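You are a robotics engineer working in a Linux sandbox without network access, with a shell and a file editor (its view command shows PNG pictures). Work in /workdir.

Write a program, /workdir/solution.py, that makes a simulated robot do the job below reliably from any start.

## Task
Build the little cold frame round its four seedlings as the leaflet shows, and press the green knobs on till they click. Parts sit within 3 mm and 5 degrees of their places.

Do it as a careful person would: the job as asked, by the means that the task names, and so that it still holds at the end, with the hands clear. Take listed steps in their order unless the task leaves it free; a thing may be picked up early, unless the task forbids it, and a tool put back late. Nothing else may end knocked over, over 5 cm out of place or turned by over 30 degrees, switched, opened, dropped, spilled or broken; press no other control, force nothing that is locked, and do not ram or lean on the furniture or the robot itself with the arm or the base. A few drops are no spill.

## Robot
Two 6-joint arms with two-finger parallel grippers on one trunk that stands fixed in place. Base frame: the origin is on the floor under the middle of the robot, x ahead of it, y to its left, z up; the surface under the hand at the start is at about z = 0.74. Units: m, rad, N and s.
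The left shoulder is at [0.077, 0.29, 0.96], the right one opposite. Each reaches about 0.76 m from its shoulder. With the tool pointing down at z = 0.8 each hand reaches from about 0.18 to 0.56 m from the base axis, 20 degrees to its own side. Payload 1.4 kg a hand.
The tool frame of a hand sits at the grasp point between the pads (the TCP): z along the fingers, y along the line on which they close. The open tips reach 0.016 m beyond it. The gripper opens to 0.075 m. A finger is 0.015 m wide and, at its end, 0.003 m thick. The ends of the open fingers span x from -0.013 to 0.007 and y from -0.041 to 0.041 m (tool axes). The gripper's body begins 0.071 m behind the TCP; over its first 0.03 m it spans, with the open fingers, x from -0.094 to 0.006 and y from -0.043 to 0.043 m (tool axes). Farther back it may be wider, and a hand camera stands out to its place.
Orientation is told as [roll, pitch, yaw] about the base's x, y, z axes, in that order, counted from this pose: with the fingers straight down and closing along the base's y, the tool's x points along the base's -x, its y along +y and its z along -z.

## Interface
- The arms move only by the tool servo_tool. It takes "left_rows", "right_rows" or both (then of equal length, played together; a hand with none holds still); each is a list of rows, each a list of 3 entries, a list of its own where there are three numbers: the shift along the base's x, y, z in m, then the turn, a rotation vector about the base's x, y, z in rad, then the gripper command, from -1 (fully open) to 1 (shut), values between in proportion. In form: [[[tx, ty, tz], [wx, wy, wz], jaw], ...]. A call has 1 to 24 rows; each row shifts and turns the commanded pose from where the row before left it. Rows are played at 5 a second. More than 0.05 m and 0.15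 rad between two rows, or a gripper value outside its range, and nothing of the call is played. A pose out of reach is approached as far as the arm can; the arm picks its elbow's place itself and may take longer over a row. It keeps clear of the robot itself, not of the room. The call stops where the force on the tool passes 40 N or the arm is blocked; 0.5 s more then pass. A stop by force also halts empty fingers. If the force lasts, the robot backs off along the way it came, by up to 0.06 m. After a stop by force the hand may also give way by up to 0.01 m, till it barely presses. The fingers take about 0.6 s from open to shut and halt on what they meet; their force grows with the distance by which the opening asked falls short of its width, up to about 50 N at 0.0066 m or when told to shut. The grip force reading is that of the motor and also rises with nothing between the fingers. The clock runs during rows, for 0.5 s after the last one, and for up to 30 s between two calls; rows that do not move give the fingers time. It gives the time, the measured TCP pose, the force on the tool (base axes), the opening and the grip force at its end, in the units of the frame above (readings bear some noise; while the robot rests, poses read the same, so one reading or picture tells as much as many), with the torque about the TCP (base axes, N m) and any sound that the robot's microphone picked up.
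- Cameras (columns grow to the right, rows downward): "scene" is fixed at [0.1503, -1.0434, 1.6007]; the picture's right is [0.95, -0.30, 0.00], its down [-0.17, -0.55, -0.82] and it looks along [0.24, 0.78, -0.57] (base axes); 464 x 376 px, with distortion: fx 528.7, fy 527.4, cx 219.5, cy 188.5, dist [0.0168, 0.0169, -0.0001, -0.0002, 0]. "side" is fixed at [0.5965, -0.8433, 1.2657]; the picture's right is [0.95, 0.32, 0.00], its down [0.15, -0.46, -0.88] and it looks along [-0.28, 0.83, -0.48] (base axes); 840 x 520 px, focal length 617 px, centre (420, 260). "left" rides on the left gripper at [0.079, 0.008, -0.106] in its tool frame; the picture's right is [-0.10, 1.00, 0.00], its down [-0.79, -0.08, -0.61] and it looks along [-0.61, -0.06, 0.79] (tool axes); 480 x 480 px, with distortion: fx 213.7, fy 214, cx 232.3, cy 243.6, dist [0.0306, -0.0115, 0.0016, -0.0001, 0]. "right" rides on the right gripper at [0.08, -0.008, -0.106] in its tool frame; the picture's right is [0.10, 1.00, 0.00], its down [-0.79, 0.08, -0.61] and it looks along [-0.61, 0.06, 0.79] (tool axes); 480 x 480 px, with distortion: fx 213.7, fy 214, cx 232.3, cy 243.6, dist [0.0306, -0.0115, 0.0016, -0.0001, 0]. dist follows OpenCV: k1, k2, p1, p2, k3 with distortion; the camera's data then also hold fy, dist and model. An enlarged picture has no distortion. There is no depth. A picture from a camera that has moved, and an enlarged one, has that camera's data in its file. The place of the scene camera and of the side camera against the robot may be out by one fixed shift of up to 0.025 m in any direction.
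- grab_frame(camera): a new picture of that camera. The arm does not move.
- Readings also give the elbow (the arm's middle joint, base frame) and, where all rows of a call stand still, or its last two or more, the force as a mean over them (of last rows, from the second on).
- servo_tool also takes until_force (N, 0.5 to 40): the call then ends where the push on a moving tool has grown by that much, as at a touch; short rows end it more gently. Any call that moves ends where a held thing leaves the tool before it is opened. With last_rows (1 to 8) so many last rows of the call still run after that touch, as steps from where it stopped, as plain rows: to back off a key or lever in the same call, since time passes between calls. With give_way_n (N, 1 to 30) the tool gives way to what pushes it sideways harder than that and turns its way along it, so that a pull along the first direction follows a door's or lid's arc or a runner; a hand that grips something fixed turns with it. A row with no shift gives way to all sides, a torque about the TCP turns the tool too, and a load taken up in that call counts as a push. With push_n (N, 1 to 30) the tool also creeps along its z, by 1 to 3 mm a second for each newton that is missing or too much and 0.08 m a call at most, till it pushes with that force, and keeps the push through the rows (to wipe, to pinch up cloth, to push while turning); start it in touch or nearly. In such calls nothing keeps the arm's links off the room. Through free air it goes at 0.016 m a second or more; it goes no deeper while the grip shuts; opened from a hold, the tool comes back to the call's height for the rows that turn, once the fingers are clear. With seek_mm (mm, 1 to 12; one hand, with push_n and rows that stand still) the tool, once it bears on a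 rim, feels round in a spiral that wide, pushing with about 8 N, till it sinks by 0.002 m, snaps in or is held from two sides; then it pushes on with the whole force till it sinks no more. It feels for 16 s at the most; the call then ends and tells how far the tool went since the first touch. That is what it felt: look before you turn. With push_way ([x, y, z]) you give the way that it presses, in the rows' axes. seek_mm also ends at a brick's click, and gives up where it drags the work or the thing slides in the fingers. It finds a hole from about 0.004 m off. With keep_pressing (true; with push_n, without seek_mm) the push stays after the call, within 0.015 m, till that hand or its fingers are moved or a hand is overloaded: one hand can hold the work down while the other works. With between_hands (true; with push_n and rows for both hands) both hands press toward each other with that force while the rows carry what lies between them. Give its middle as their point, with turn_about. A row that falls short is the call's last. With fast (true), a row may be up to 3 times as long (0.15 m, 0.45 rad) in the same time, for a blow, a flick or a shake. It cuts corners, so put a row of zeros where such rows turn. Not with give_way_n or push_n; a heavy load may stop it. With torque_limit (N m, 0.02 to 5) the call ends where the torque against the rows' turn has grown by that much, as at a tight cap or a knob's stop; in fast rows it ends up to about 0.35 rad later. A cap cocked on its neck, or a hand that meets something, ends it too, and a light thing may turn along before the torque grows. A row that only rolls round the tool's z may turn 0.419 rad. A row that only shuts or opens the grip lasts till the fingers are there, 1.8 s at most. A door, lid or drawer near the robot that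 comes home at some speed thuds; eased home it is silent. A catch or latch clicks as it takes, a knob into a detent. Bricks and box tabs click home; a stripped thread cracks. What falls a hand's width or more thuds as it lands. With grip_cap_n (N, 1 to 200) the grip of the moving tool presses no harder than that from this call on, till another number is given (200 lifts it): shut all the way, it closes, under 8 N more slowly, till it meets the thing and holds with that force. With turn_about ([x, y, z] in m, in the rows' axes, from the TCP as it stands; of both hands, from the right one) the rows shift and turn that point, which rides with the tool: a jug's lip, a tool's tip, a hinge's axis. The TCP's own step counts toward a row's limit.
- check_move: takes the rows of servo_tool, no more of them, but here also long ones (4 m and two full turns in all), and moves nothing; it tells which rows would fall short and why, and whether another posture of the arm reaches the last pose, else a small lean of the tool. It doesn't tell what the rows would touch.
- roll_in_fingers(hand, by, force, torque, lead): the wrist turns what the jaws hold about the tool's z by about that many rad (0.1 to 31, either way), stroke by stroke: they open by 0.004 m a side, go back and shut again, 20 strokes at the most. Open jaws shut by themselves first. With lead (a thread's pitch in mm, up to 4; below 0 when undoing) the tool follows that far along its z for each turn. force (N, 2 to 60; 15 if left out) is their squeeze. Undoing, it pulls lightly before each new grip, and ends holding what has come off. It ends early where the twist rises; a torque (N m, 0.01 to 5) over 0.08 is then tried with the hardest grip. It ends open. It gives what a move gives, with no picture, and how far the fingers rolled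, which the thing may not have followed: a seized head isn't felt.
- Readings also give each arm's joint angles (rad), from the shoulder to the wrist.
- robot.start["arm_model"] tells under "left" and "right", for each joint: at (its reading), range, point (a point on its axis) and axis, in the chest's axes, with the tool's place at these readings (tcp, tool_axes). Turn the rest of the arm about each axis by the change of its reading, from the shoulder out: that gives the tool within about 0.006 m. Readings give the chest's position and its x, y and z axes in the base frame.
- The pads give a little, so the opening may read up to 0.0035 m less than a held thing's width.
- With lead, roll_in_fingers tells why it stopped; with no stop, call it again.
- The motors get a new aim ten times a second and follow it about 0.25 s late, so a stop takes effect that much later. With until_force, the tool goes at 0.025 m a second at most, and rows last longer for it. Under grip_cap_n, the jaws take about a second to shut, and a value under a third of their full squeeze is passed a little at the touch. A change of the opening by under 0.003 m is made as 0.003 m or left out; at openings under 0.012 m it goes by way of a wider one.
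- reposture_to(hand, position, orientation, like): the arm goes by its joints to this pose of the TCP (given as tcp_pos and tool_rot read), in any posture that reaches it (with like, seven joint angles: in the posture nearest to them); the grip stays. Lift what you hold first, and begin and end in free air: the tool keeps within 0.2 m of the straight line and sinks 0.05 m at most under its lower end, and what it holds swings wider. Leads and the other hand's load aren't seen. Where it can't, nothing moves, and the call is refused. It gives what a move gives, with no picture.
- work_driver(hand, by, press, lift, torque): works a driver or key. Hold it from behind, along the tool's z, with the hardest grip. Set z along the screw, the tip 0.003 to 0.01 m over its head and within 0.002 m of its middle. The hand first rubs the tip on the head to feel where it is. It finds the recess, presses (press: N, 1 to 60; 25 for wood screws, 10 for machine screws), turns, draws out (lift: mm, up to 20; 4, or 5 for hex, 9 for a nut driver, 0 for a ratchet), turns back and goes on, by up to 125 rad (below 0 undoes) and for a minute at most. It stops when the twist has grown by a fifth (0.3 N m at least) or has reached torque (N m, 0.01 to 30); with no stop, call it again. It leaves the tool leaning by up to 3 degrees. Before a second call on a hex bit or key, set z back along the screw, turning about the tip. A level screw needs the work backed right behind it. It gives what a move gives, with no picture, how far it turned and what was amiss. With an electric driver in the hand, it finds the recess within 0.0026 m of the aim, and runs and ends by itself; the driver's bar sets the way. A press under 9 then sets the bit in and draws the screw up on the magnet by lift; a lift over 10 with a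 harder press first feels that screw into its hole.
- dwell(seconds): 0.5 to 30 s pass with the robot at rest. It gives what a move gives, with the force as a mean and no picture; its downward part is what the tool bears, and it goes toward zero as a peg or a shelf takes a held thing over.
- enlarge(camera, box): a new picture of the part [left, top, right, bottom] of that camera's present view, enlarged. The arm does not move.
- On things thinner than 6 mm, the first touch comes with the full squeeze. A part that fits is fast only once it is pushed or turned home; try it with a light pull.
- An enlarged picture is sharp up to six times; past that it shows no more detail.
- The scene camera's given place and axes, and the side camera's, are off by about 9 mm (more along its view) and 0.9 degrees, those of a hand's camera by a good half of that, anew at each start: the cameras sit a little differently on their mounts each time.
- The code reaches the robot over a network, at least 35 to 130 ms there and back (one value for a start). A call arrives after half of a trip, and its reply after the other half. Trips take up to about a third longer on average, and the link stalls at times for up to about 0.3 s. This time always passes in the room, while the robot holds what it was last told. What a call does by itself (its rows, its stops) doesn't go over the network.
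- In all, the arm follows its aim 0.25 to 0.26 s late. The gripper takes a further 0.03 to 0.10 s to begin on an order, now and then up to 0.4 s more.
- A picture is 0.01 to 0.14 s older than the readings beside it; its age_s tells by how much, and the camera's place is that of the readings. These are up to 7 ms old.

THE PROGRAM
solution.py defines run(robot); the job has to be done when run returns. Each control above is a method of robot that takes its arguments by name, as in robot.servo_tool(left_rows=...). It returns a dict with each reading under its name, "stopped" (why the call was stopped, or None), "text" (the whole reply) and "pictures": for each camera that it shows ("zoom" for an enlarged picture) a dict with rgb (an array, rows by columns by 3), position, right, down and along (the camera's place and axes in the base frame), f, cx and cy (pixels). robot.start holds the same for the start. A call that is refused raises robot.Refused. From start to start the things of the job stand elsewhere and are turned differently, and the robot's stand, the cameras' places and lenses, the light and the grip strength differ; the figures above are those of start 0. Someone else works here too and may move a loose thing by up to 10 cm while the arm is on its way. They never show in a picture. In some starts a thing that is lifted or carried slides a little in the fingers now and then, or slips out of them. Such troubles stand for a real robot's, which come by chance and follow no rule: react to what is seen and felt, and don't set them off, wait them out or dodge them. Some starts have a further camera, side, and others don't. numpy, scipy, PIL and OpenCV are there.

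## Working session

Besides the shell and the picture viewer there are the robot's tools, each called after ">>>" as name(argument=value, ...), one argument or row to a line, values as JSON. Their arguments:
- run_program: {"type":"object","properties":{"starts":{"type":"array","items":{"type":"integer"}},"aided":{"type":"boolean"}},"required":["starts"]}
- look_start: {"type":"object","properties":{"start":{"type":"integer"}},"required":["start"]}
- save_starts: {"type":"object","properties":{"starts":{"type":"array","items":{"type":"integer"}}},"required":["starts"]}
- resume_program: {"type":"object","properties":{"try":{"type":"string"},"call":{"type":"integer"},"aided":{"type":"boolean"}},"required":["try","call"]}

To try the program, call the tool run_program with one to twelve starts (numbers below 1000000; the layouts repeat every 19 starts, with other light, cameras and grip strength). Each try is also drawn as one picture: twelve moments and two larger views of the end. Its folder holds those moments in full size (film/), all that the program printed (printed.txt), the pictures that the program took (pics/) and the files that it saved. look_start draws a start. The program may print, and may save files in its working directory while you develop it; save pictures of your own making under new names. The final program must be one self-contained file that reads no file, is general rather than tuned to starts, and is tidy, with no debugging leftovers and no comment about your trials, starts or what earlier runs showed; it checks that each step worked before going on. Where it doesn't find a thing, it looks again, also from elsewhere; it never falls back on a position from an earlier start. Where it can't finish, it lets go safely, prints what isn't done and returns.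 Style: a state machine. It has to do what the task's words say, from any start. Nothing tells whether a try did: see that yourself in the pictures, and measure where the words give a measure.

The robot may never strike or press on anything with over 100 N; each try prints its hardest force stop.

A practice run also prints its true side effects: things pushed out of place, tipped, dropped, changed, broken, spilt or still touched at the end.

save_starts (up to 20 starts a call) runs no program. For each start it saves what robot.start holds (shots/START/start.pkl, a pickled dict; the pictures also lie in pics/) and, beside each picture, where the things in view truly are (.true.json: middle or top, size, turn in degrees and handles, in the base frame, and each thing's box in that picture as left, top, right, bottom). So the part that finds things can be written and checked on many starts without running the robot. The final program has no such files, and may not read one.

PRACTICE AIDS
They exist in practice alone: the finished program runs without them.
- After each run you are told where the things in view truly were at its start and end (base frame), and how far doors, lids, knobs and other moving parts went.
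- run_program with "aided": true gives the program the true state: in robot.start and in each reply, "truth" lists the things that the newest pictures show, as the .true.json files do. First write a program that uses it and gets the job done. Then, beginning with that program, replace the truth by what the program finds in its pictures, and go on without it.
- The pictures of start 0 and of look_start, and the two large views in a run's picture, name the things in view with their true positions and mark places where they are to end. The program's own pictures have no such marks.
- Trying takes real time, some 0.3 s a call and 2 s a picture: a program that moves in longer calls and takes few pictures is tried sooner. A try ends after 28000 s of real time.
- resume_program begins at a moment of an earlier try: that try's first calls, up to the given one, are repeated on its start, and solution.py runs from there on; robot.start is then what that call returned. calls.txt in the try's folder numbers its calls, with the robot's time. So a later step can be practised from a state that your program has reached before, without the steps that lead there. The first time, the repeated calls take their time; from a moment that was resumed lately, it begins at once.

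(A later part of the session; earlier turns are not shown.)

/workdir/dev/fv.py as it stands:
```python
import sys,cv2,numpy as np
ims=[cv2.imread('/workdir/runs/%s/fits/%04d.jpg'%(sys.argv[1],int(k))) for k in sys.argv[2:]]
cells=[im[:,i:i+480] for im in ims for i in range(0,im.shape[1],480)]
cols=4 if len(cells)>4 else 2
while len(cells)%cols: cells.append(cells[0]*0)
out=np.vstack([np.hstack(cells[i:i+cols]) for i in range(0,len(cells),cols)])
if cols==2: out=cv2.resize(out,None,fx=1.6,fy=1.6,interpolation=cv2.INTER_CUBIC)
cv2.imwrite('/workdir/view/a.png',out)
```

```bash
cd /workdir/runs; grep -v " rows \| off " 023_start19/trace.txt | cut -c1-170 | head -60; cd ..; K=$(grep "JUMP.*examine" runs/023_start19/trace.txt | awk '{print $4}'); python dev/fv.py 023_start19 $K
```

```text
  96    0.0 STATE recover
  98  133.8 STATE choose
  98  133.8 STATE survey
 121  164.9   JUMP 1 find_again base [0.6] 1.7/0.1 [434.02  62.94 762.  ] [0. 0. 1.]
 121  164.9   JUMP 2 find_again post rack [0.67] 1.8/0.0 [ 439.92 -212.54  739.16] [0. 0. 1.]
 121  164.9   JUMP 3 find_again pane rack [0.5] 5.2/0.2 [577.85 350.72 740.79] [0. 0. 1.]
 123  168.6   fit 4 check_rack post rack [0.97] post  1.8/0.0
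 123  168.6   fit 5 check_rack post rack [0.98] post  0.0/0.0
 123  168.6   fit 6 check_rack post [0.93] post 0.3/0.3
 123  168.6   fit 7 check_rack post [0.95] post 0.1/0.1
 123  168.6   fit 8 check_rack post [0.93] post 0.2/0.2
 123  168.6   fit 9 check_rack post [0.87] post 0.4/0.2
 125  170.9   fit 10 check_rack pane rack [0.64] pane  5.2/0.1
 125  170.9   fit 11 check_rack pane rack [0.64] pane  0.0/0.0
 125  170.9   fit 12 check_rack short pane [0.81] short 0.4/0.3
 125  170.9   fit 13 check_rack short pane [0.78] short 0.4/0.3
 125  170.9   fit 14 check_rack long pane [0.8] long  0.4/0.2
 125  170.9   fit 15 check_rack long pane [0.73] long  0.5/0.2
 129  176.4   JUMP 16 examine pot [0.7] 959.9/1.3 [ 445.46 -373.67  756.69] [-0.05 -0.99  0.13]
 129  176.4 STATE choose
 129  176.4 STATE grasp right pot [ 445.46 -373.67  756.69] to [ 570. -180.  740.] tilt 55
 131  182.5   fit 17 sight pot [0.67] hand 0.8/0.2 pot 4.7/1.3
 133  186.1   fit 18 sight pot [0.49] hand 1.1/0.0 pot 0.7/0.3
 135  189.6 STATE carry
 136  189.6   fit 19 carry pot [0.72] pot 2.3/2.5
 137  193.5 STATE insert
 138  193.5   fit 20 measure pot [0.84] pot 0.4/0.2
 143  199.1   fit 21 measure pot [0.82] pot 0.2/0.3
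 148  202.2   fit 22 measure pot [0.83] pot 0.1/0.3
 150  203.1   fit 23 measure pot [0.81] pot 0.1/0.1
 150  203.1 STATE release
 152  205.1 STATE verify
 153  205.1   fit 24 measure pot [0.83] hand 1.1/0.1 pot 0.4/0.1
 153  205.1 STATE choose
 153  205.1 STATE grasp right pot [ 549.11 -273.9   740.  ] to [470.  26. 752.] tilt 20
 155  209.6   fit 25 sight pot [0.84] hand 0.5/0.7 pot 1.3/0.4
 158  213.8   fit 26 sight pot [0.87] hand 0.9/0.2 pot 0.9/0.0
 160  217.2 STATE carry
 161  217.2   fit 27 carry pot [0.68] pot 1.3/0.6
 163  224.4 STATE insert
 165  224.4   fit 28 measure pot [0.77 0.96] base 1.2/0.2 hand 0.9/0.4 hand 1.8/0.2 pot 2.1/1.0
 171  230.8   fit 29 measure pot [0.72 0.9 ] base 0.7/0.0 hand 1.0/0.1 hand 1.7/0.1 pot 0.1/0.2
 177  234.1   fit 30 measure pot [0.75 0.9 ] base 0.7/0.0 hand 0.7/0.0 hand 1.4/0.1 pot 0.1/0.1
 183  237.3   fit 31 measure pot [0.73 0.9 ] base 0.3/0.0 hand 0.3/0.0 hand 1.5/0.1 pot 0.1/0.1
 187  239.7   fit 32 measure pot [0.84 0.91] base 0.2/0.0 hand 0.4/0.1 hand 1.4/0.1 pot 1.2/1.2
 187  239.7 STATE release
 189  242.1 STATE verify
 191  242.1   fit 33 measure pot [0.91 0.92] base 0.2/0.0 hand 0.2/0.0 hand 0.8/0.1 pot 1.2/0.1
 191  242.1 STATE choose
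 191  242.1 STATE grasp right pot [ 557.81 -417.46  740.  ] to [408.  18. 752.] tilt 20
 193  246.1   fit 34 sight pot [0.85] hand 0.3/0.6 pot 3.6/0.3
 198  251.7   fit 35 sight pot [0.84] hand 0.4/0.3 pot 0.0/0.0
 201  253.3   fit 36 sight pot [0.85] hand 1.7/0.3 pot 0.9/0.0
 204  254.9   fit 37 sight pot [0.84] hand 1.9/0.3 pot 1.0/0.0
 206  258.3 STATE carry
 207  258.3   fit 38 carry pot [0.79] pot 1.1/1.9
 209  264.4 STATE insert
 211  264.4   fit 39 measure pot [0.77 0.94] base 0.9/0.1 hand 0.6/0.1 hand 0.6/0.2 pot 1.6/1.3
 217  270.4   fit 40 measure pot [0.64 0.9 ] base 0.4/0.1 hand 1.1/0.2 hand 1.3/0.3 pot 0.6/0.6
 223  273.7   fit 41 measure pot [0.66 0.91] base 0.5/0.1 hand 0.7/0.1 hand 2.0/0.3 pot 0.4/0.4
```

```bash
cd /workdir; ls; wc -l src/*.py; ls runs | tail -30; cat dev/build.py
```

```text
dev
pics
runs
shots
solution.py
src
src_017
src_021
start0
view
    91 src/a_geometry.py
   292 src/b_shapes.py
   241 src/c_vision.py
   308 src/d_arm.py
   345 src/e_bench.py
   328 src/f_plan.py
   428 src/g_job.py
  2033 total
015_start7
016_start0
017_start1
017_start10
017_start11
017_start12
017_start13
017_start14
017_start15
017_start3
017_start5
017_start6
017_start8
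017_start9
018_start10
019_start10
020_start10
021_start16
021_start17
021_start18
021_start19
021_start20
021_start21
021_start22
021_start23
021_start24
021_start25
021_start26
021_start27
023_start19
import glob,re,sys
src=''.join(re.sub(r'^from [a-z]_\w+ import \*\n','\n',open(f).read()) for f in sorted(glob.glob('/workdir/src/[a-z]_*.py')))
for extra in sys.argv[1:]: src+=(extra+'\n') if '=' in extra else open(f'/workdir/dev/{extra}.py').read()
open('/workdir/solution.py','w').write(src); compile(src,'solution.py','exec'); print(src.count('\n'),'lines')
```

```bash
cd /workdir; cat src/g_job.py
```

```text
from f_plan import *

# ----------------------------------------------------------------------------
# The job, as a state machine: each state is a method that returns the next one.
# ----------------------------------------------------------------------------

SETBACKS = 10


class Lost(Trouble):
    """A thing is not where it should be."""

    def __init__(self, thing):
        super().__init__(f'the {thing.kind} is not where it should be')
        self.thing = thing


def is_flat(thing):
    return thing.kind not in ('pot', 'knob', 'lid')


def grip_doubt(thing, size=1.0):
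    """How a held thing may lie otherwise between the pads."""
    sway = 0.2 if is_flat(thing) else size
    return spread(2 * size, 0.25, 2 * size, sway, 2 * size, sway, about=inverse(thing.offset))


def straighten(thing):
    """A flat thing lies flat between the pads: takes the rest out of its offset in the hand."""
    if is_flat(thing):
        tool = inverse(thing.offset)
        axis = np.eye(3)[abs(tool[:3, 1]).argmax()]
        axis *= axis @ tool[:3, 1] / abs(axis @ tool[:3, 1])
        thing.offset = inverse(stepped(tool, [*-axis * (axis @ tool[:3, 3]), *np.cross(tool[:3, 1], axis)]))


def foot_misses(thing, goal):
    """For the corners of the thing's foot: the way from where they would be at the goal to where they are."""
    corners = np.vstack(thing.shape.solids)
    foot = corners[corners[:, 2] < corners[:, 2].min() + 1 * MM] * ((1, 1, 1) if thing.shape.symmetry else (0, 0, 1))
    return carry(thing.pose, foot) - carry(goal, foot)


def level_miss(thing, goal):
    return norm(foot_misses(thing, goal)[:, :2]).max()


def sits_on(thing, seat):
    """Whether the thing is in its seat, turned any of the ways that look alike."""
    off, symmetry = inverse(seat.pose) @ thing.pose, thing.shape.symmetry or 1e-6
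    turned = (heading(off) + symmetry / 2) % symmetry - symmetry / 2
    return norm(off[:3, 3]) < 3 * MM and np.hypot(lean(off), turned) < 5 * DEG


def has_clicked(arm):
    return 'snap' in arm.heard or 'click' in arm.heard


class Job(Planner):
    def __init__(self, robot):
        super().__init__(robot)
        self.move, self.origin, self.goal, self.anchor = None, None, None, None
        self.troubles, self.surveys, self.surveyed, self.unpressed, self.lost = [], 0, False, [], []

    def run(self):
        state = self.wake
        while state:
            try:
                state = state()
            except Trouble as trouble:
                self.troubles.append(trouble)
                state = self.recover if len(self.troubles) <= SETBACKS else self.give_up

    # Before the building.

    def wake(self):
        """Calibrates each arm by looking at the base from many postures."""
        for arm in self.arms:
            self.park(arm)
        sightings, tips, misfits, self.base = [], {}, np.zeros(0), None
        for arm in self.arms:
            self.find_base(arm)
            for count, _ in enumerate(self.tour(arm, self.varied_postures(arm, 7 + len(self.troubles)))):
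                if arm not in tips and (seen := self.sight_fingers(arm)) is not None:
                    tips[arm] = seen
                view = self.look(arm, self.base.corners(), 25)
                pose = self.sight_base(view)
                if pose is not None:
                    pose = pose @ turn('z', np.pi * (pose[:2, 0] @ self.base.pose[:2, 0] < 0))
                    sightings.append((arm, arm.read_joints(), inverse(view.pose) @ pose))
                if sightings and (count == 1 or count >= 6):
                    misfits = self.calibrate(sightings, tips)
            self.park(arm)
        if len(tips) < 2 or (misfits < 6).sum() < 0.8 * max(14, len(misfits)):
            raise Trouble('the arms are not calibrated')
        self.things.append(self.base)
        self.lay_out_seats()
        return self.survey

    def half_table(self, arm):
        return grid(np.arange(0.24, 0.8, 0.04), np.arange(-0.1, 0.6, 0.04) * -arm.side, [TABLE])

    def find_base(self, arm):
        middle = grid(np.arange(0.3, 0.6, 0.04), np.arange(-0.15, 0.3, 0.04), [TABLE])
        for _ in self.tour(arm, self.cover(arm, middle, 3 + len(self.troubles))):
            pose = self.sight_base(self.look(arm))
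            if pose is not None:
                self.base = self.base or Thing('base', upright(pose, TABLE + BOARD * MM))
                return
        raise Trouble('the base is not to be seen')

    def survey(self):
        """Finds whatever is not known yet, and the holders anew. Each survey looks from more places than the last."""
        self.surveys += 1
        views = []
        for arm in self.arms:
            arm.opening = 0.0
            views += [self.look(arm) for _ in self.tour(arm, self.cover(arm, self.half_table(arm), min(3 + self.surveys, 7)))]
            self.park(arm)
        for holder in [self.base] + self.racks():
            self.find_again(holder, views)
        for kind in self.missing():
            self.spot(kind, views)
        if self.missing():
            raise Trouble(f'a {self.missing()[0]} is not to be seen')
        for rack in self.racks():
            if len(self.riders(rack)) > 1:
                self.check_rack(rack)
        if self.table is None:
            self.outline_table()
        self.lost = [thing for thing in self.lost if not self.seek(thing, views)]
        if self.lost:
            raise Trouble(f'a {self.lost[0].kind} is not to be found')
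        self.surveyed = True
        return self.choose

    # One part after another.

    def choose(self):
        self.move = None
        if not self.surveyed:
            return self.survey
        if any('pop' in arm.heard for arm in self.arms):
            self.unpressed = [seat for seat in self.seats['knob'] if seat.part]
        for arm in self.arms:
            arm.heard = ''
        kind = next((kind for kind in self.seats if self.free_seats(kind)), None)
        if self.unpressed:
            self.move = self.plan_press(self.unpressed[0])
        elif kind:
            self.move = self.plan_righting() or self.plan_slide(kind) or self.plan_clearing() or self.plan_move(kind)
        return self.grasp if self.move else self.inspect

    def reach(self, arm, tool, rise):
        """Takes the hand to a height above the tool pose."""
        postures = arm.posture(shift(z=np.array([0, rise])) @ tool)[0]
        self.make_way(arm, postures)
        self.travel(arm, postures[1])

    def observe(self, arms, thing, freedom, holder, points, sure):
        return self.match([self.look(arm, points, 25) for arm in arms], thing, freedom, holder, sure)

    def sight(self, arms, thing, size=1.0):
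        """Measures a thing that stands on the table or in its holder. Tells whether it is there."""
        return self.observe(arms, thing, size * holder_doubt(thing), thing.parent, thing.corners(), CERTAIN * (size >= 1))[0] >= FOUND

    def grasp(self):
        arm, thing, grasp, seat = self.move
        handling = HANDLING[thing.kind]
        arm.opening = handling.width + 2 * PICK_GAP
        self.reach(arm, standing(thing.pose) @ grasp, handling.lift)
        eyes = [arm]
        if not self.sight(eyes, thing):
            eyes = [arm, self.other(arm)]
            self.watch(eyes[1], thing.corners(), 40 * DEG)
            if not self.sight(eyes, thing):
                raise Lost(thing)
        for _ in range(3):
            arm.bring(standing(thing.pose) @ grasp, until_force=12)
            self.sight(eyes, thing, 0.4)
            if norm((standing(thing.pose) @ grasp - arm.hand.pose)[:3, 3] * (1, 1, 0.7)) < 1.8 * MM:
                break
        off = untwist(inverse(arm.hand.pose) @ thing.pose @ grasp)
        arm.grip(0.0, grip_cap_n=handling.squeeze)
        self.check_hold(arm, thing)
        if not isinstance(seat, Seat):
            return self.slide
        if seat in self.unpressed:
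            self.anchor = arm.hand.pose
            return self.press
        self.origin, lift = Seat(thing.kind, standing(thing.offset), thing.parent), self.lift(thing)
        thing.parent, thing.offset = arm.hand, twist(off * (1, 0, 1, 1, 1, 1)) @ inverse(grasp)
        arm.held = thing
        arm.glide([[0, 0, height, 0, 0, 0] for height in np.linspace(0, lift, int(lift / 0.04) + 2)[1:]])
        return self.carry

    def slide(self):
        arm, handle, _, goal = self.move
        holder, start = handle.parent or handle, standing(handle.pose)
        self.shifts[holder] += 1
        moves = stepped(start, np.linspace(0, 1, 9)[1:, None] * step_between(start, goal.pose)) @ inverse(start)
        arm.glide(step_between(arm.hand.pose, moves @ arm.hand.pose))
        holder.offset = moves[-2] @ holder.offset
        arm.grip(HANDLING[handle.kind].width + 2 * PICK_GAP)
        arm.rise(HANDLING[handle.kind].lift)
        if holder is not self.base:
            self.check_rack(holder)
        elif not self.sight([arm], holder, 1.5):
            raise Lost(holder)
        return self.choose

    def holds(self, arm, thing):
        return abs(arm.read('width') + 1.5 * MM - HANDLING[thing.kind].width) < 3.5 * MM and arm.read('width') > 1.5 * MM

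    def check_hold(self, arm, thing):
        if not self.holds(arm, thing):
            raise Lost(thing)

    def best_turn(self, seat):
        """How to turn the held part at the seat, or None if the arm can't bring it there as it is held."""
        arm, thing = self.move[:2]
        handling = HANDLING[thing.kind]
        turns = turn('z', np.array(handling.turns) * 2 * np.pi / handling.grasps.shape[1])
        costs = rate(arm, seat.pose @ turns @ inverse(thing.offset), seat.hover, handling.width + 2 * RELEASE_GAP, self.fixtures(thing), 0.1)
        return Node(turns[costs.argmin()], seat) if np.isfinite(costs.min()) else None

    def carry(self):
        arm, thing, _, seat = self.move
        self.check_hold(arm, thing)
        straighten(thing)
        self.observe([arm], thing, grip_doubt(thing), None, thing.corners(), FOUND)
        self.goal = self.best_turn(seat)
        if not self.goal:
            raise Trouble(f'the {thing.kind} can not be brought to its place as it is held')
        self.reach(arm, self.goal.pose @ inverse(thing.offset), seat.hover)
        if seat.parent:
            self.watch(self.other(arm), self.scene_points(), 35 * DEG)
        return self.insert

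    def scene_points(self):
        """Corners of a box around the seat and the part that hangs over it."""
        thing, seat = self.move.thing, self.move.seat
        corners = np.vstack(thing.shape.solids)
        half = np.maximum(abs(corners[:, :2]).max(0) + 0.012, 0.055 if thing.kind == 'knob' else 0.04)
        return carry(self.goal.pose, block(*half, (-0.01, seat.entry + min(corners[:, 2].max(), 0.05))))

    def measure(self, size=1.0):
        """Measures the part against its seat, with the cameras of both hands. Gives its matching share."""
        arm, thing, _, seat = self.move
        if arm.held:
            self.check_hold(arm, thing)
            straighten(thing)
        freedom = grip_doubt(thing, size) if arm.held else spread(1, 1, 1, 1, 1, 1 * bool(thing.shape.symmetry))
        points = np.vstack([self.scene_points(), thing.corners()])
        sure = (CERTAIN if size >= 1 else CONFIRMED) if arm.held else 0.0
        share, holder_share = self.observe(self.arms if seat.parent else [arm], thing, freedom, seat.parent, points, sure)
        if seat.parent and holder_share < FOUND:
            raise Lost(seat.parent)
        return share

    def align(self, offset, tolerance):
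        """Brings the held part to an offset from its seat."""
        arm, thing, _, seat = self.move
        for attempt in range(7):
            goal = offset @ self.goal.pose
            poised = norm((thing.pose - goal)[:3, 2]) < 3 * DEG and abs((thing.pose - goal)[2, 3]) < 2 * MM
            if poised and level_miss(thing, goal) < tolerance * (1 + 0.1 * attempt):
                return
            arm.bring(goal @ inverse(thing.offset), until_force=10)
            self.measure(0.5)

    def height(self):
        """How far the part's foot is above its seat, at the highest."""
        return foot_misses(self.move.thing, self.goal.pose)[:, 2].max()

    def lower(self):
        """Lets the part down, at first only into the mouth of its seat. Tells whether it has gone all the way."""
        arm, thing, _, seat = self.move
        self.anchor = arm.hand.pose
        for level in (max(seat.entry - 7 * MM, -3 * MM), -3 * MM):
            if self.height() > max(level, 0) + 1 * MM:
                if arm.rise(level - self.height(), until_force=8) or self.height() > max(level, 0) + 4.5 * MM:
                    break
        self.measure(0.7)
        return self.height() < HANDLING[thing.kind].home and level_miss(thing, self.goal.pose) < 4 * MM

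    def insert(self):
        """Tries the seat till the part goes in, each time a little farther from where the cameras have it."""
        arm, thing, _, seat = self.move
        self.measure()
        if 'pane' in thing.kind:
            self.align(shift(z=seat.hover), 1.5 * MM)
        for attempt in range(9):
            aside = 0.3 * MM * max(attempt - 1, 0) * np.array([np.cos(2.4 * attempt), np.sin(2.4 * attempt)])
            self.align(shift(*aside, seat.entry + 3 * MM), 1.0 * MM if seat.parent and thing.kind != 'pot' else 1.4 * MM)
            if self.lower():
                return self.press if seat in self.seats['knob'] else self.release
            arm.rise(seat.entry + 5 * MM - self.height())
            if attempt % 3 == 2 and seat.parent:
                self.watch(self.other(arm), self.scene_points(), 35 * DEG, away=0.15)
            self.measure()
        raise Trouble(f'the {thing.kind} does not go in')

    def press(self):
        """Pushes the knob down, harder and harder, till it clicks. One that has clicked before may stay silent."""
        arm, seat = self.move.arm, self.move.seat
        for force in (6, 11, 16, 20, 24, 27, 30, 33, 35, 35):
            if has_clicked(arm) or arm.bear(force, self.anchor):
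                break
        for _ in range(5):
            if arm.load() > 3:
                arm.bear(1, self.anchor)
        if seat in self.unpressed:
            self.unpressed.remove(seat)
        elif not has_clicked(arm):
            raise Trouble('the knob does not click')
        return self.release

    def release(self):
        arm, thing, _, seat = self.move
        arm.grip(HANDLING[thing.kind].width + 2 * RELEASE_GAP)
        arm.held = None
        thing.ride(seat.parent)
        arm.rise(min(seat.hover, 0.06))
        return self.choose if seat.part is thing else self.verify

    def verify(self):
        """Checks that the part stays where it was put, from further places before it is taken to be amiss."""
        arm, thing, _, seat = self.move
        final, seen = seat in self.seats[thing.kind], False
        for elevation in (None, 55, 35):
            if elevation:
                self.watch(arm, self.scene_points(), elevation * DEG, away=0.12)
            thing.offset = seat.offset @ self.goal.offset
            seen = self.measure() >= FOUND
            if seen and (not final or thing.kind == 'knob' or sits_on(thing, seat)):
                break
        else:
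            raise Trouble(f'the {thing.kind} is not in its place') if seen else Lost(thing)
        if not final:
            return self.choose
        if thing.kind == 'knob' and not has_clicked(arm):
            self.unpressed.append(seat)
        seat.part = thing
        if thing.kind == 'frame':
            for upper in self.seats['knob'] + self.seats['lid']:
                upper.offset, upper.parent = inverse(seat.offset) @ upper.offset, thing
        return self.choose

    # The end, and setbacks.

    def inspect(self):
        """Looks the finished cold frame over with both hands. A lid that has come out of its place is put in anew."""
        frame, = self.all('frame')
        points = np.vstack([frame.corners(), self.base.corners()])
        for arm in self.arms:
            self.watch(arm, points, 45 * DEG)
        for seat in self.seats['lid']:
            lid = seat.part
            share = self.observe(self.arms, lid, spread(2, 2, 2, 1, 1, 1), frame, frame.corners(), 0.0)[0]
            if share < FOUND or not sits_on(lid, seat):
                seat.part = None
                raise Lost(lid) if share < FOUND else Trouble('a lid is not in its place')
        return self.finish

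    def refuge(self):
        """Where to put the held part down: as near as can be to where it came from, and not where that has failed."""
        thing = self.move.thing
        failed = [move.seat.pose for move in self.failures if move.thing is thing]

        def effort(stop):
            return norm((stop.pose - self.origin.pose)[:3, 3]) + any(norm((stop.pose - pose)[:3, 3]) < 0.01 for pose in failed)

        return next(filter(self.best_turn, sorted([self.origin] + self.stops(thing), key=effort)[:40]), None)

    def recover(self):
        """Frees the hand, putting a held part down, and has the table surveyed anew."""
        trouble, self.surveyed = self.troubles[-1], False
        if not self.seats:
            return self.wake
        lost = [trouble.thing] if isinstance(trouble, Lost) else []
        if self.move:
            arm, thing, _, seat = self.move
            self.failures.append(self.move)
            near_seat = norm((thing.pose - seat.pose)[:2, 3]) < 0.02
            if arm.held and self.holds(arm, thing):
                arm.rise(np.clip(seat.pose[2, 3] + seat.hover - thing.pose[2, 3], 0, seat.hover) * near_seat)
                refuge = self.refuge()
                if not refuge:
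                    return self.give_up
                self.move = self.move._replace(seat=refuge)
                return self.carry
            if arm.held and near_seat:
                return self.release
            if arm.held:
                thing.parent, thing.offset = self.origin.parent, self.origin.offset
                lost.append(thing)
            self.let_go(arm, thing)
        self.lost = [thing for thing in self.loose(*SEATS) if thing in self.lost + lost]
        return self.choose

    def let_go(self, arm, thing):
        handling = HANDLING[thing.kind]
        arm.grip(handling.width + 2 * PICK_GAP)
        arm.held = None
        arm.rise(np.clip(0.96 - arm.hand.pose[2, 3], 0, handling.lift))

    def give_up(self):
        """Lowers a held part till it rests, lets go and tells what is left to do."""
        if self.move:
            arm, thing = self.move[:2]
            if arm.held:
                arm.rise(TABLE - thing.corners()[:, 2].min(), until_force=6)
                thing.ride(None)
            self.let_go(arm, thing)
        left = [f'{len(self.free_seats(kind))} x {kind}' for kind in self.seats if self.free_seats(kind)]
        left += ['a knob that may be loose'] * bool(self.unpressed)
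        print(f'Stopped, since {self.troubles[-1]}. Not done: {", ".join(left) if self.seats else "all of it"}.')
        return self.finish

    def finish(self):
        for arm in self.arms:
            self.park(arm)
        return None


def run(robot):
    Job(robot).run()
```

```bash
cd /workdir; cp -r src src_023; cat src/e_bench.py
```

```text
from d_arm import *

# ----------------------------------------------------------------------------
# The bench: both arms, the things on the table, and ways to look at them.
# ----------------------------------------------------------------------------

PARKED = np.array([-0.5, 0.0, 1.55, 1.4, np.pi / 2, -0.5])
UNSEEN = Thing('unseen', np.eye(4), shape=Shape([
    block((170, 900), 800, (740, 890)),
    np.vstack([block((520, 900), 800, [740] * 2), block((670, 900), 800, [1000] * 2)])], spacing=400))
FINGER_TIPS = np.array([[0.004, OPEN / 2, 0.012], [0.004, -OPEN / 2, 0.012]])
FOUND, CONFIRMED, CERTAIN = 0.3, 0.45, 0.7
MARKS = ('base', 'post', 'frame', 'knob', 'post rack', 'pane rack')
SLIDE_DOUBT = spread(2, 2, yaw=0.7)
HAND_DOUBT = spread(1.5, 1.5, 1.0, 0.3, 0.3, 0.3, about=shift(0.05, 0, -0.1))

# For each kind that stands on the table: how many there are, and the least score of a match.
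STOCK = {'leaflet': (1, 0.6), 'frame': (1, 0.7), 'post rack': (1, 0.55), 'pane rack': (1, 0.5),
         'lid': (2, 0.72), 'pot': (4, 0.55), 'knob': (4, 0.3)}


def holder_doubt(thing):
    """How a thing may stand otherwise in its holder, or on the table if it has none."""
    if thing.parent is None and thing.lies():
        return spread(4, 4, 0.7, 1, 1, 5, about=inverse(thing.pose) @ shift(*thing.middle()))
    if thing.parent is None:
        return spread(4, 4, 0.5, 0.2, 0.2, 3 * bool(thing.shape.symmetry))
    return spread(2.5, 0.4, 0.3, 2, 0.2, 0.4) if 'pane' in thing.kind else spread(0.7, 0.7, 0.4, 0.4, 0.4, 1.5)


def jumps(node, hand=None):
    """The node's offset, and others farther away than a fit reaches: across the table, or between a hand's pads."""
    steps = np.vstack([np.zeros(3), ring(0.01, 0, count=6), ring(0.02, 0, count=6)])
    plane = turn('z', heading((hand or node).pose)) @ turn('x', 90 * DEG * bool(hand))
    shifted = node.offset @ shift(*(carry(plane, steps) @ node.pose[:3, :3]).T)
    return [*shifted, *turn('y', np.array([-8, 8, -16, 16, -25, 25] if hand else []) * DEG) @ node.offset]


class Trouble(Exception):
    """A step did not work."""


class Bench:
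    def __init__(self, robot):
        self.arms = [Arm(robot, 'left'), Arm(robot, 'right')]
        self.things = []
        self.base, self.table = None, None
        self.grooves = collections.defaultdict(float)

    def all(self, kind):
        return [thing for thing in self.things if thing.kind == kind]

    def racks(self):
        return self.all('post rack') + self.all('pane rack')

    def missing(self):
        return [kind for kind, (count, _) in STOCK.items() if len(self.all(kind)) < count]

    def riders(self, node):
        return [thing for thing in self.things if thing.rides_on(node)]

    def other(self, arm):
        return self.arms[arm is self.arms[0]]

    def obstacles(self, arm):
        unseen = [] if self.all('leaflet') and len(self.racks()) == 2 else [UNSEEN]
        return [thing for thing in self.things if thing is not arm.held] + [STAND] + unseen + self.other(arm).parts()

    # Getting about.

    def travel(self, arm, joints):
        legs = arm.route(joints, self.obstacles(arm))
        if legs is None and self.park(self.other(arm)):
            legs = arm.route(joints, self.obstacles(arm))
        if legs is None:
            raise Trouble(f'the {arm.name} arm finds no clear way')
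        stop = arm.swing(legs)
        if stop:
            raise Trouble(f'the {arm.name} arm was stopped on its way: {stop}')

    def park(self, arm):
        """Takes the arm out of the way if it can. Tells whether it moved."""
        legs = abs(arm.joints - PARKED).max() > 0.15 and arm.route(PARKED, self.obstacles(arm))
        return bool(legs) and not arm.swing(legs)

    def make_way(self, arm, postures):
        if arm.room(postures, self.other(arm).parts(), table=False).min() < 0.03:
            self.park(self.other(arm))

    def tour(self, arm, postures):
        """Takes the arm to each of the postures, always to the nearest one next."""
        left = list(postures)
        while left:
            self.travel(arm, left.pop(int(np.argmin(norm(np.array(left) - arm.joints)))))
            yield

    # Looking.

    def look(self, arm, points=None, margin=12):
        """A view from the arm's camera, enlarged to the points."""
        parts = arm.parts()[:3] + self.other(arm).parts()
        screens = [carry(part.pose, solid) for part in parts for solid in part.shape.solids[:2 if part is parts[2] else None]]
        view = View(arm.snap(points, margin), arm.mount, arm.hand, screens, arm.table_colour)
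        if points is None and arm.table_colour is None:
            view.measure_table()
            arm.table_colour = view.table_colour
        return view

    def first_clear(self, arm, postures, costs, points=None):
        """The cheapest of the postures in which the arm has room, and from which the other arm leaves the points in view."""
        order = np.argsort(costs)[:np.isfinite(costs).sum()]
        screens = [] if points is None else self.other(arm).parts()[2:]
        for first in range(0, min(len(order), 1500), 20):
            batch = order[first:first + 20]
            for k in batch[arm.room(postures[batch], self.obstacles(arm)) > 0.025]:
                eye = arm.cameras(postures[k])[:3, 3]
                if sum(screen.hides(points, eye).mean() for screen in screens) < 0.15:
                    return k
        raise Trouble(f'the {arm.name} arm finds no place to look from')

    def cover(self, arm, points, count):
        """Postures that together show the points from near by, each from several places."""
        postures = arm.postures[arm.frames(arm.postures)[3][:, 2, 3] > 0.98]
        shown, distance = arm.in_sight(postures, points)
        eyes, chosen = arm.cameras(postures)[:, :3, 3], []
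        steepness = (eyes[:, 2:] - points[:, 2]) / distance
        worth, need = shown * ramp(distance, 0.8, 0.5) * ramp(steepness, 0.45, 0.8), np.ones(len(points))
        for _ in range(count):
            fresh = np.all([norm(eyes - eyes[k]) > 0.1 for k in chosen], axis=0)
            chosen.append(self.first_clear(arm, postures, -(worth @ need) * fresh))
            need *= 1 - 0.6 * worth[chosen[-1]]
        return postures[chosen]

    def watch(self, arm, points, elevation=50 * DEG, away=0.0):
        """Takes the arm to where it sees the points well, and at least so far away from where it looks from now.

        A part in the other hand is watched obliquely to that hand's own view, and past its fingers.
        """
        postures, other = np.vstack([arm.joints, arm.postures]), self.other(arm)
        shown, distance = arm.in_sight(postures, points)
        eyes = arm.cameras(postures)[:, :3, 3]
        sights = unit(eyes - points.mean(0))
        costs = 20 * (1 - shown.mean(1)) + distance.mean(1).clip(0.22, None) / 0.08 + 0.3 * norm(postures - arm.joints)
        costs += ((np.arcsin(sights[:, 2]) - elevation) / (15 * DEG)) ** 2 + 8 * (norm(eyes - eyes[0]) < away)
        costs[0] -= 1.0
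        if other.held:
            own_sight = other.cameras(other.joints)[:2, 3] - points.mean(0)[:2]
            costs += 10 * (abs(unit(sights[:, :2]) @ unit(own_sight)) - 0.4) ** 2
            hidden, fingers = np.ones(len(costs)), other.parts()[:2]
            for k in np.argsort(costs)[:300]:
                eye = eyes[k] + other.held.middle() - points.mean(0)
                places = carry(other.held.pose, edges_toward(other.held, eye)[:, :3])
                hidden[k] = sum(finger.hides(places, eye).mean() for finger in fingers)
            costs += 10 * hidden
        best = self.first_clear(arm, postures, costs, points)
        if best:
            self.travel(arm, postures[best])

    def nearer_arm(self, point):
        return self.arms[int(point[1] < 0)]

    def match(self, views, thing, freedom, holder, sure=0.0):
        """Fits the thing, and the holder with what is fixed to it, to the views. Gives the two matching shares.

        Where a share is less than sure, it tries farther around.
        """
        marks = [other for other in self.things if holder and other.rides_on(holder) and other is not thing and other.kind in MARKS]
        hand = thing.parent if thing.parent is not holder else None
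        freedoms = {holder: SLIDE_DOUBT} if holder else {}
        freedoms.update({view.parent: HAND_DOUBT for view in views if marks or not hand})
        task = {**freedoms, thing: freedom}, [thing] + marks, views, self.things
        known, holder_known = thing.offset, holder and holder.offset
        shares = fit(*task)
        if min(shares[0], max(shares[1:], default=1)) < sure:
            node = thing if hand else holder or thing
            shares = best_fit(node, jumps(node, hand), *task, max(0.04, CONFIRMED - shares[0]))
        share, holder_share = shares[0], max(shares[1:], default=0)
        if holder and max(share, holder_share) < FOUND:
            holder.offset = holder_known
        if share < FOUND:
            thing.offset = known
        elif thing.kind == 'post' and not hand and self.face_post(thing, views):
            raise Trouble('the grooves of a post face another way than they seemed to')
        return share, holder_share

    # Calibration.

    def sight_fingers(self, arm):
        """Where the tips of the open fingers are in the camera's frame, or None."""
        arm.grip(OPEN)
        picture = arm.snap(carry(arm.hand.pose, block((-10, 7), 42, (-15, 16)) * MM), 20)
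        fingers = [Thing('finger', pose, arm.hand, FINGER_EDGES) for pose in finger_poses(OPEN)]
        for depth in (0, 10, -10, 20, -20):
            view = View(picture, arm.mount @ shift(z=depth * MM), arm.hand)
            for size in (1.0, 0.3):
                shares = fit({view: size * spread(4, 4, 4, 0.5, 0.5, 0.5)}, fingers, [view])
            if shares.min() > 0.55:
                return carry(inverse(view.offset), FINGER_TIPS)
        return None

    def sight_base(self, view):
        """The base's pose as a view from an arm that is not yet calibrated has it, or None."""
        found = search(SHAPES['base'], [view], level=TABLE + BOARD * MM, count=1)[0][0]
        for yaw in (0, 90, 12, -12, 45, -45):
            base = Thing('base', found @ turn('z', yaw * DEG))
            ray = unit((inverse(base.pose) @ view.pose)[:3, 3])
            if fit({base: np.c_[spread(8, 8, 8, 3, 3, 4), np.r_[0.03 * ray, 0, 0, 0]]}, [base], [view]) > 0.75:
                fit({base: spread(5, 5, 5, 2, 2, 2)}, [base], [view])
                return base.pose
        return None

    def varied_postures(self, arm, count):
        """Postures that show the whole base and differ as much as they can."""
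        shown, distance = arm.in_sight(arm.postures, self.base.corners())
        steep = arm.cameras(arm.postures)[:, 2, 3] - TABLE > 0.55 * distance.mean(1)
        postures = arm.postures[shown.all(1) & steep & (distance.mean(1) < 0.5)]
        apart, chosen = norm(postures - postures.mean(0)), []
        for _ in range(count):
            chosen.append(postures[self.first_clear(arm, postures, -apart)])
            apart = np.min([norm((postures - joints) * (2, 2, 2, 2, 2, 0.7)) for joints in chosen], axis=0)
        return chosen

    def calibrate(self, sightings, tips):
        """Finds the arms' errors and the base's place. Gives the misfit of each sighting.

        sightings: (arm, read joints, the base in the camera); tips: for each arm, its finger tips in the camera.
        """
        def unpack(values):
            errors = dict(zip(self.arms, values[3:].reshape(2, -1) * ERROR_SIZES))
            return shift(*values[:2], TABLE + BOARD * MM) @ turn('z', values[2]), errors

        def misfits(values):
            base, errors = unpack(values)
            poses = [arm.tool_at(joints, errors[arm]) @ arm.mount_at(errors[arm]) @ seen for arm, joints, seen in sightings]
            of_base = untwist(inverse(base) @ np.array(poses)) / ([0.8 * MM] * 3 + [0.15 * DEG] * 3)
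            of_tips = [(carry(arm.mount_at(errors[arm]), seen) - FINGER_TIPS) / (0.2 * MM) for arm, seen in tips.items()]
            return np.r_[of_base.ravel(), np.ravel(of_tips), values[3:]]

        start = np.r_[self.base.pose[:2, 3], heading(self.base.pose), np.ravel([arm.errors / ERROR_SIZES for arm in self.arms])]
        solution = least_squares(misfits, start, loss='soft_l1', f_scale=2.5, x_scale='jac')
        self.base.offset, errors = unpack(solution.x)
        for arm in self.arms:
            arm.errors = errors[arm]
            arm.renew_hand()
        return norm(solution.fun[:6 * len(sightings)].reshape(-1, 6))

    # Finding things.

    def spot(self, kind, views):
        """Adds the things of the kind that the views show and that are missing from the known ones."""
        count, least = STOCK[kind]
        for pose, score in search(SHAPES[kind], views, count=count + 2):
            known = self.all(kind)
            if score > least and len(known) < count and all(norm((pose - thing.pose)[:2, 3]) > 0.025 for thing in known):
                thing = Thing(kind, pose)
                fit({thing: spread(6, 6, yaw=4 * bool(thing.shape.symmetry))}, [thing], views, self.things)
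                self.things.append(thing)
                if 'rack' in kind:
                    self.fill_rack(thing)

    def face_post(self, post, views):
        """Turns the post so that its grooves are where the views so far show them. Gives the quarter turns."""
        signs = self.grooves[post] + sum(groove_signs(post, view, self.things) for view in views)
        quarters = int(np.argmax(signs + np.roll(signs, -1)))
        post.offset = post.offset @ turn('z', quarters * 90 * DEG)
        self.grooves[post] = np.roll(signs, -quarters)
        return quarters

    def faces_known(self, post):
        return (self.grooves[post][:2] - self.grooves[post][2:]).min() > 0.8

    def find_again(self, holder, views):
        """Moves the base or a rack to where the views show it."""
        known = holder.offset
        found = [pose @ turn('z', np.pi * (pose[:2, 0] @ known[:2, 0] < 0)) for pose, _ in search(holder.shape, views, known[2, 3], 3)]
        best_fit(holder, [known] + found, {holder: spread(6, 6, yaw=4)}, [holder], views, self.things, 0.1)

    def outline_table(self):
        """The table reaches at least as far as the things that stand on it."""
        corners = np.vstack([thing.corners() for thing in self.things])
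        self.table = ConvexHull(corners[corners[:, 2] < TABLE + 5 * MM, :2]).equations

    def on_table(self, poses):
        return (poses[..., :2, 3] @ self.table[:, :2].T + self.table[:, 2]).max(-1) < -0.015

    def examine(self, thing):
        """Finds out from near by how a part stands or lies. Gives its matching share."""
        arm, views = self.nearer_arm(thing.middle()), []
        points = thing.middle() + block(*[thing.shape.radius] * 2, 0.02)
        for elevation, away in ((80, 0.0), (45, 0.12)):
            self.watch(arm, points, elevation * DEG, away)
            views.append(self.look(arm, points, 25))
        if thing.parent:
            return self.match(views, thing, holder_doubt(thing), thing.parent, CERTAIN)[0]
        starts = [turn('z', yaw) @ shift(*-carry(rest, thing.shape.centre[None])[0, :2]) @ rest for rest in RESTS[thing.kind]
                  for yaw in ([heading(thing.pose)] if rest is STANDING else np.arange(16) * np.pi / 8)]
        thing.parent = Node(shift(*thing.middle()[:2], TABLE))
        freedoms = {thing.parent: spread(6, 6, 0.5, yaw=8), **{view.parent: HAND_DOUBT for view in views}}
        share = best_fit(thing, starts, freedoms, [thing], views, self.things)[0]
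        thing.ride(None)
        if thing.kind == 'post':
            self.grooves.pop(thing, None)
            self.face_post(thing, views)
        return share

    def seek(self, thing, views):
        """Looks for a lost part where it last was, and all over the table, standing or lying. Tells whether it is found."""
        others = [other for other in self.things if other is not thing]
        guesses = [Thing(thing.kind, pose) for rest in RESTS.get(thing.kind, [])
                   for pose, score in search(thing.shape, views, count=10, rest=rest) if score > FOUND]
        guesses = [Thing(thing.kind, thing.offset, thing.parent)] + [
            guess for guess in guesses if clearance([guess], others, table=False)[0] > -4 * MM]
        shares = [fit({guess: holder_doubt(guess)}, [guess], views, others)[0] for guess in guesses]
        last, tried = (thing.offset, thing.parent), []
        for k in np.argsort(shares)[::-1]:
            if len(tried) < 4 and all(norm(guesses[k].middle() - middle) > 0.015 for middle in tried):
                thing.offset, thing.parent = guesses[k].offset, guesses[k].parent
                tried.append(thing.middle())
                if self.examine(thing) > CONFIRMED and (thing.parent or clearance([thing], others, table=False)[0] > -4 * MM):
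                    return True
        thing.offset, thing.parent = last
        return False

    def fill_rack(self, rack):
        if rack.kind == 'post rack':
            self.things += [Thing('post', shift(0, y * MM, BOARD * MM), rack) for y in POST_HOLES]
        else:
            self.things += [Thing('long pane' if y > 0 else 'short pane', shift(0, y * MM, SLOT_FLOOR * MM), rack) for y in PANE_SLOTS]

    def check_rack(self, rack):
        """Measures a rack and its parts from near by, from further places where a view leaves doubts."""
        parts = [thing for thing in self.riders(rack) if thing is not rack]
        posts = [part for part in parts if part.kind == 'post']
        points = np.vstack([part.corners() for part in parts + [rack]])
        arm = self.nearer_arm(points.mean(0))
        for elevation in (60, 80, 45):
            self.watch(arm, points[::max(1, len(points) // 30)], elevation * DEG)
            views = [self.look(arm, points, 30)]
            for size in (2.0, 0.5):
                shares = list(fit({rack: size * spread(4, 4, 0.5, yaw=2)}, [rack], views, self.things))
            shares += [fit({part: holder_doubt(part)}, [part], views, self.things)[0] for part in parts]
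            for post in posts:
                self.face_post(post, views)
            if min(shares) > FOUND and all(map(self.faces_known, posts)):
                return
```

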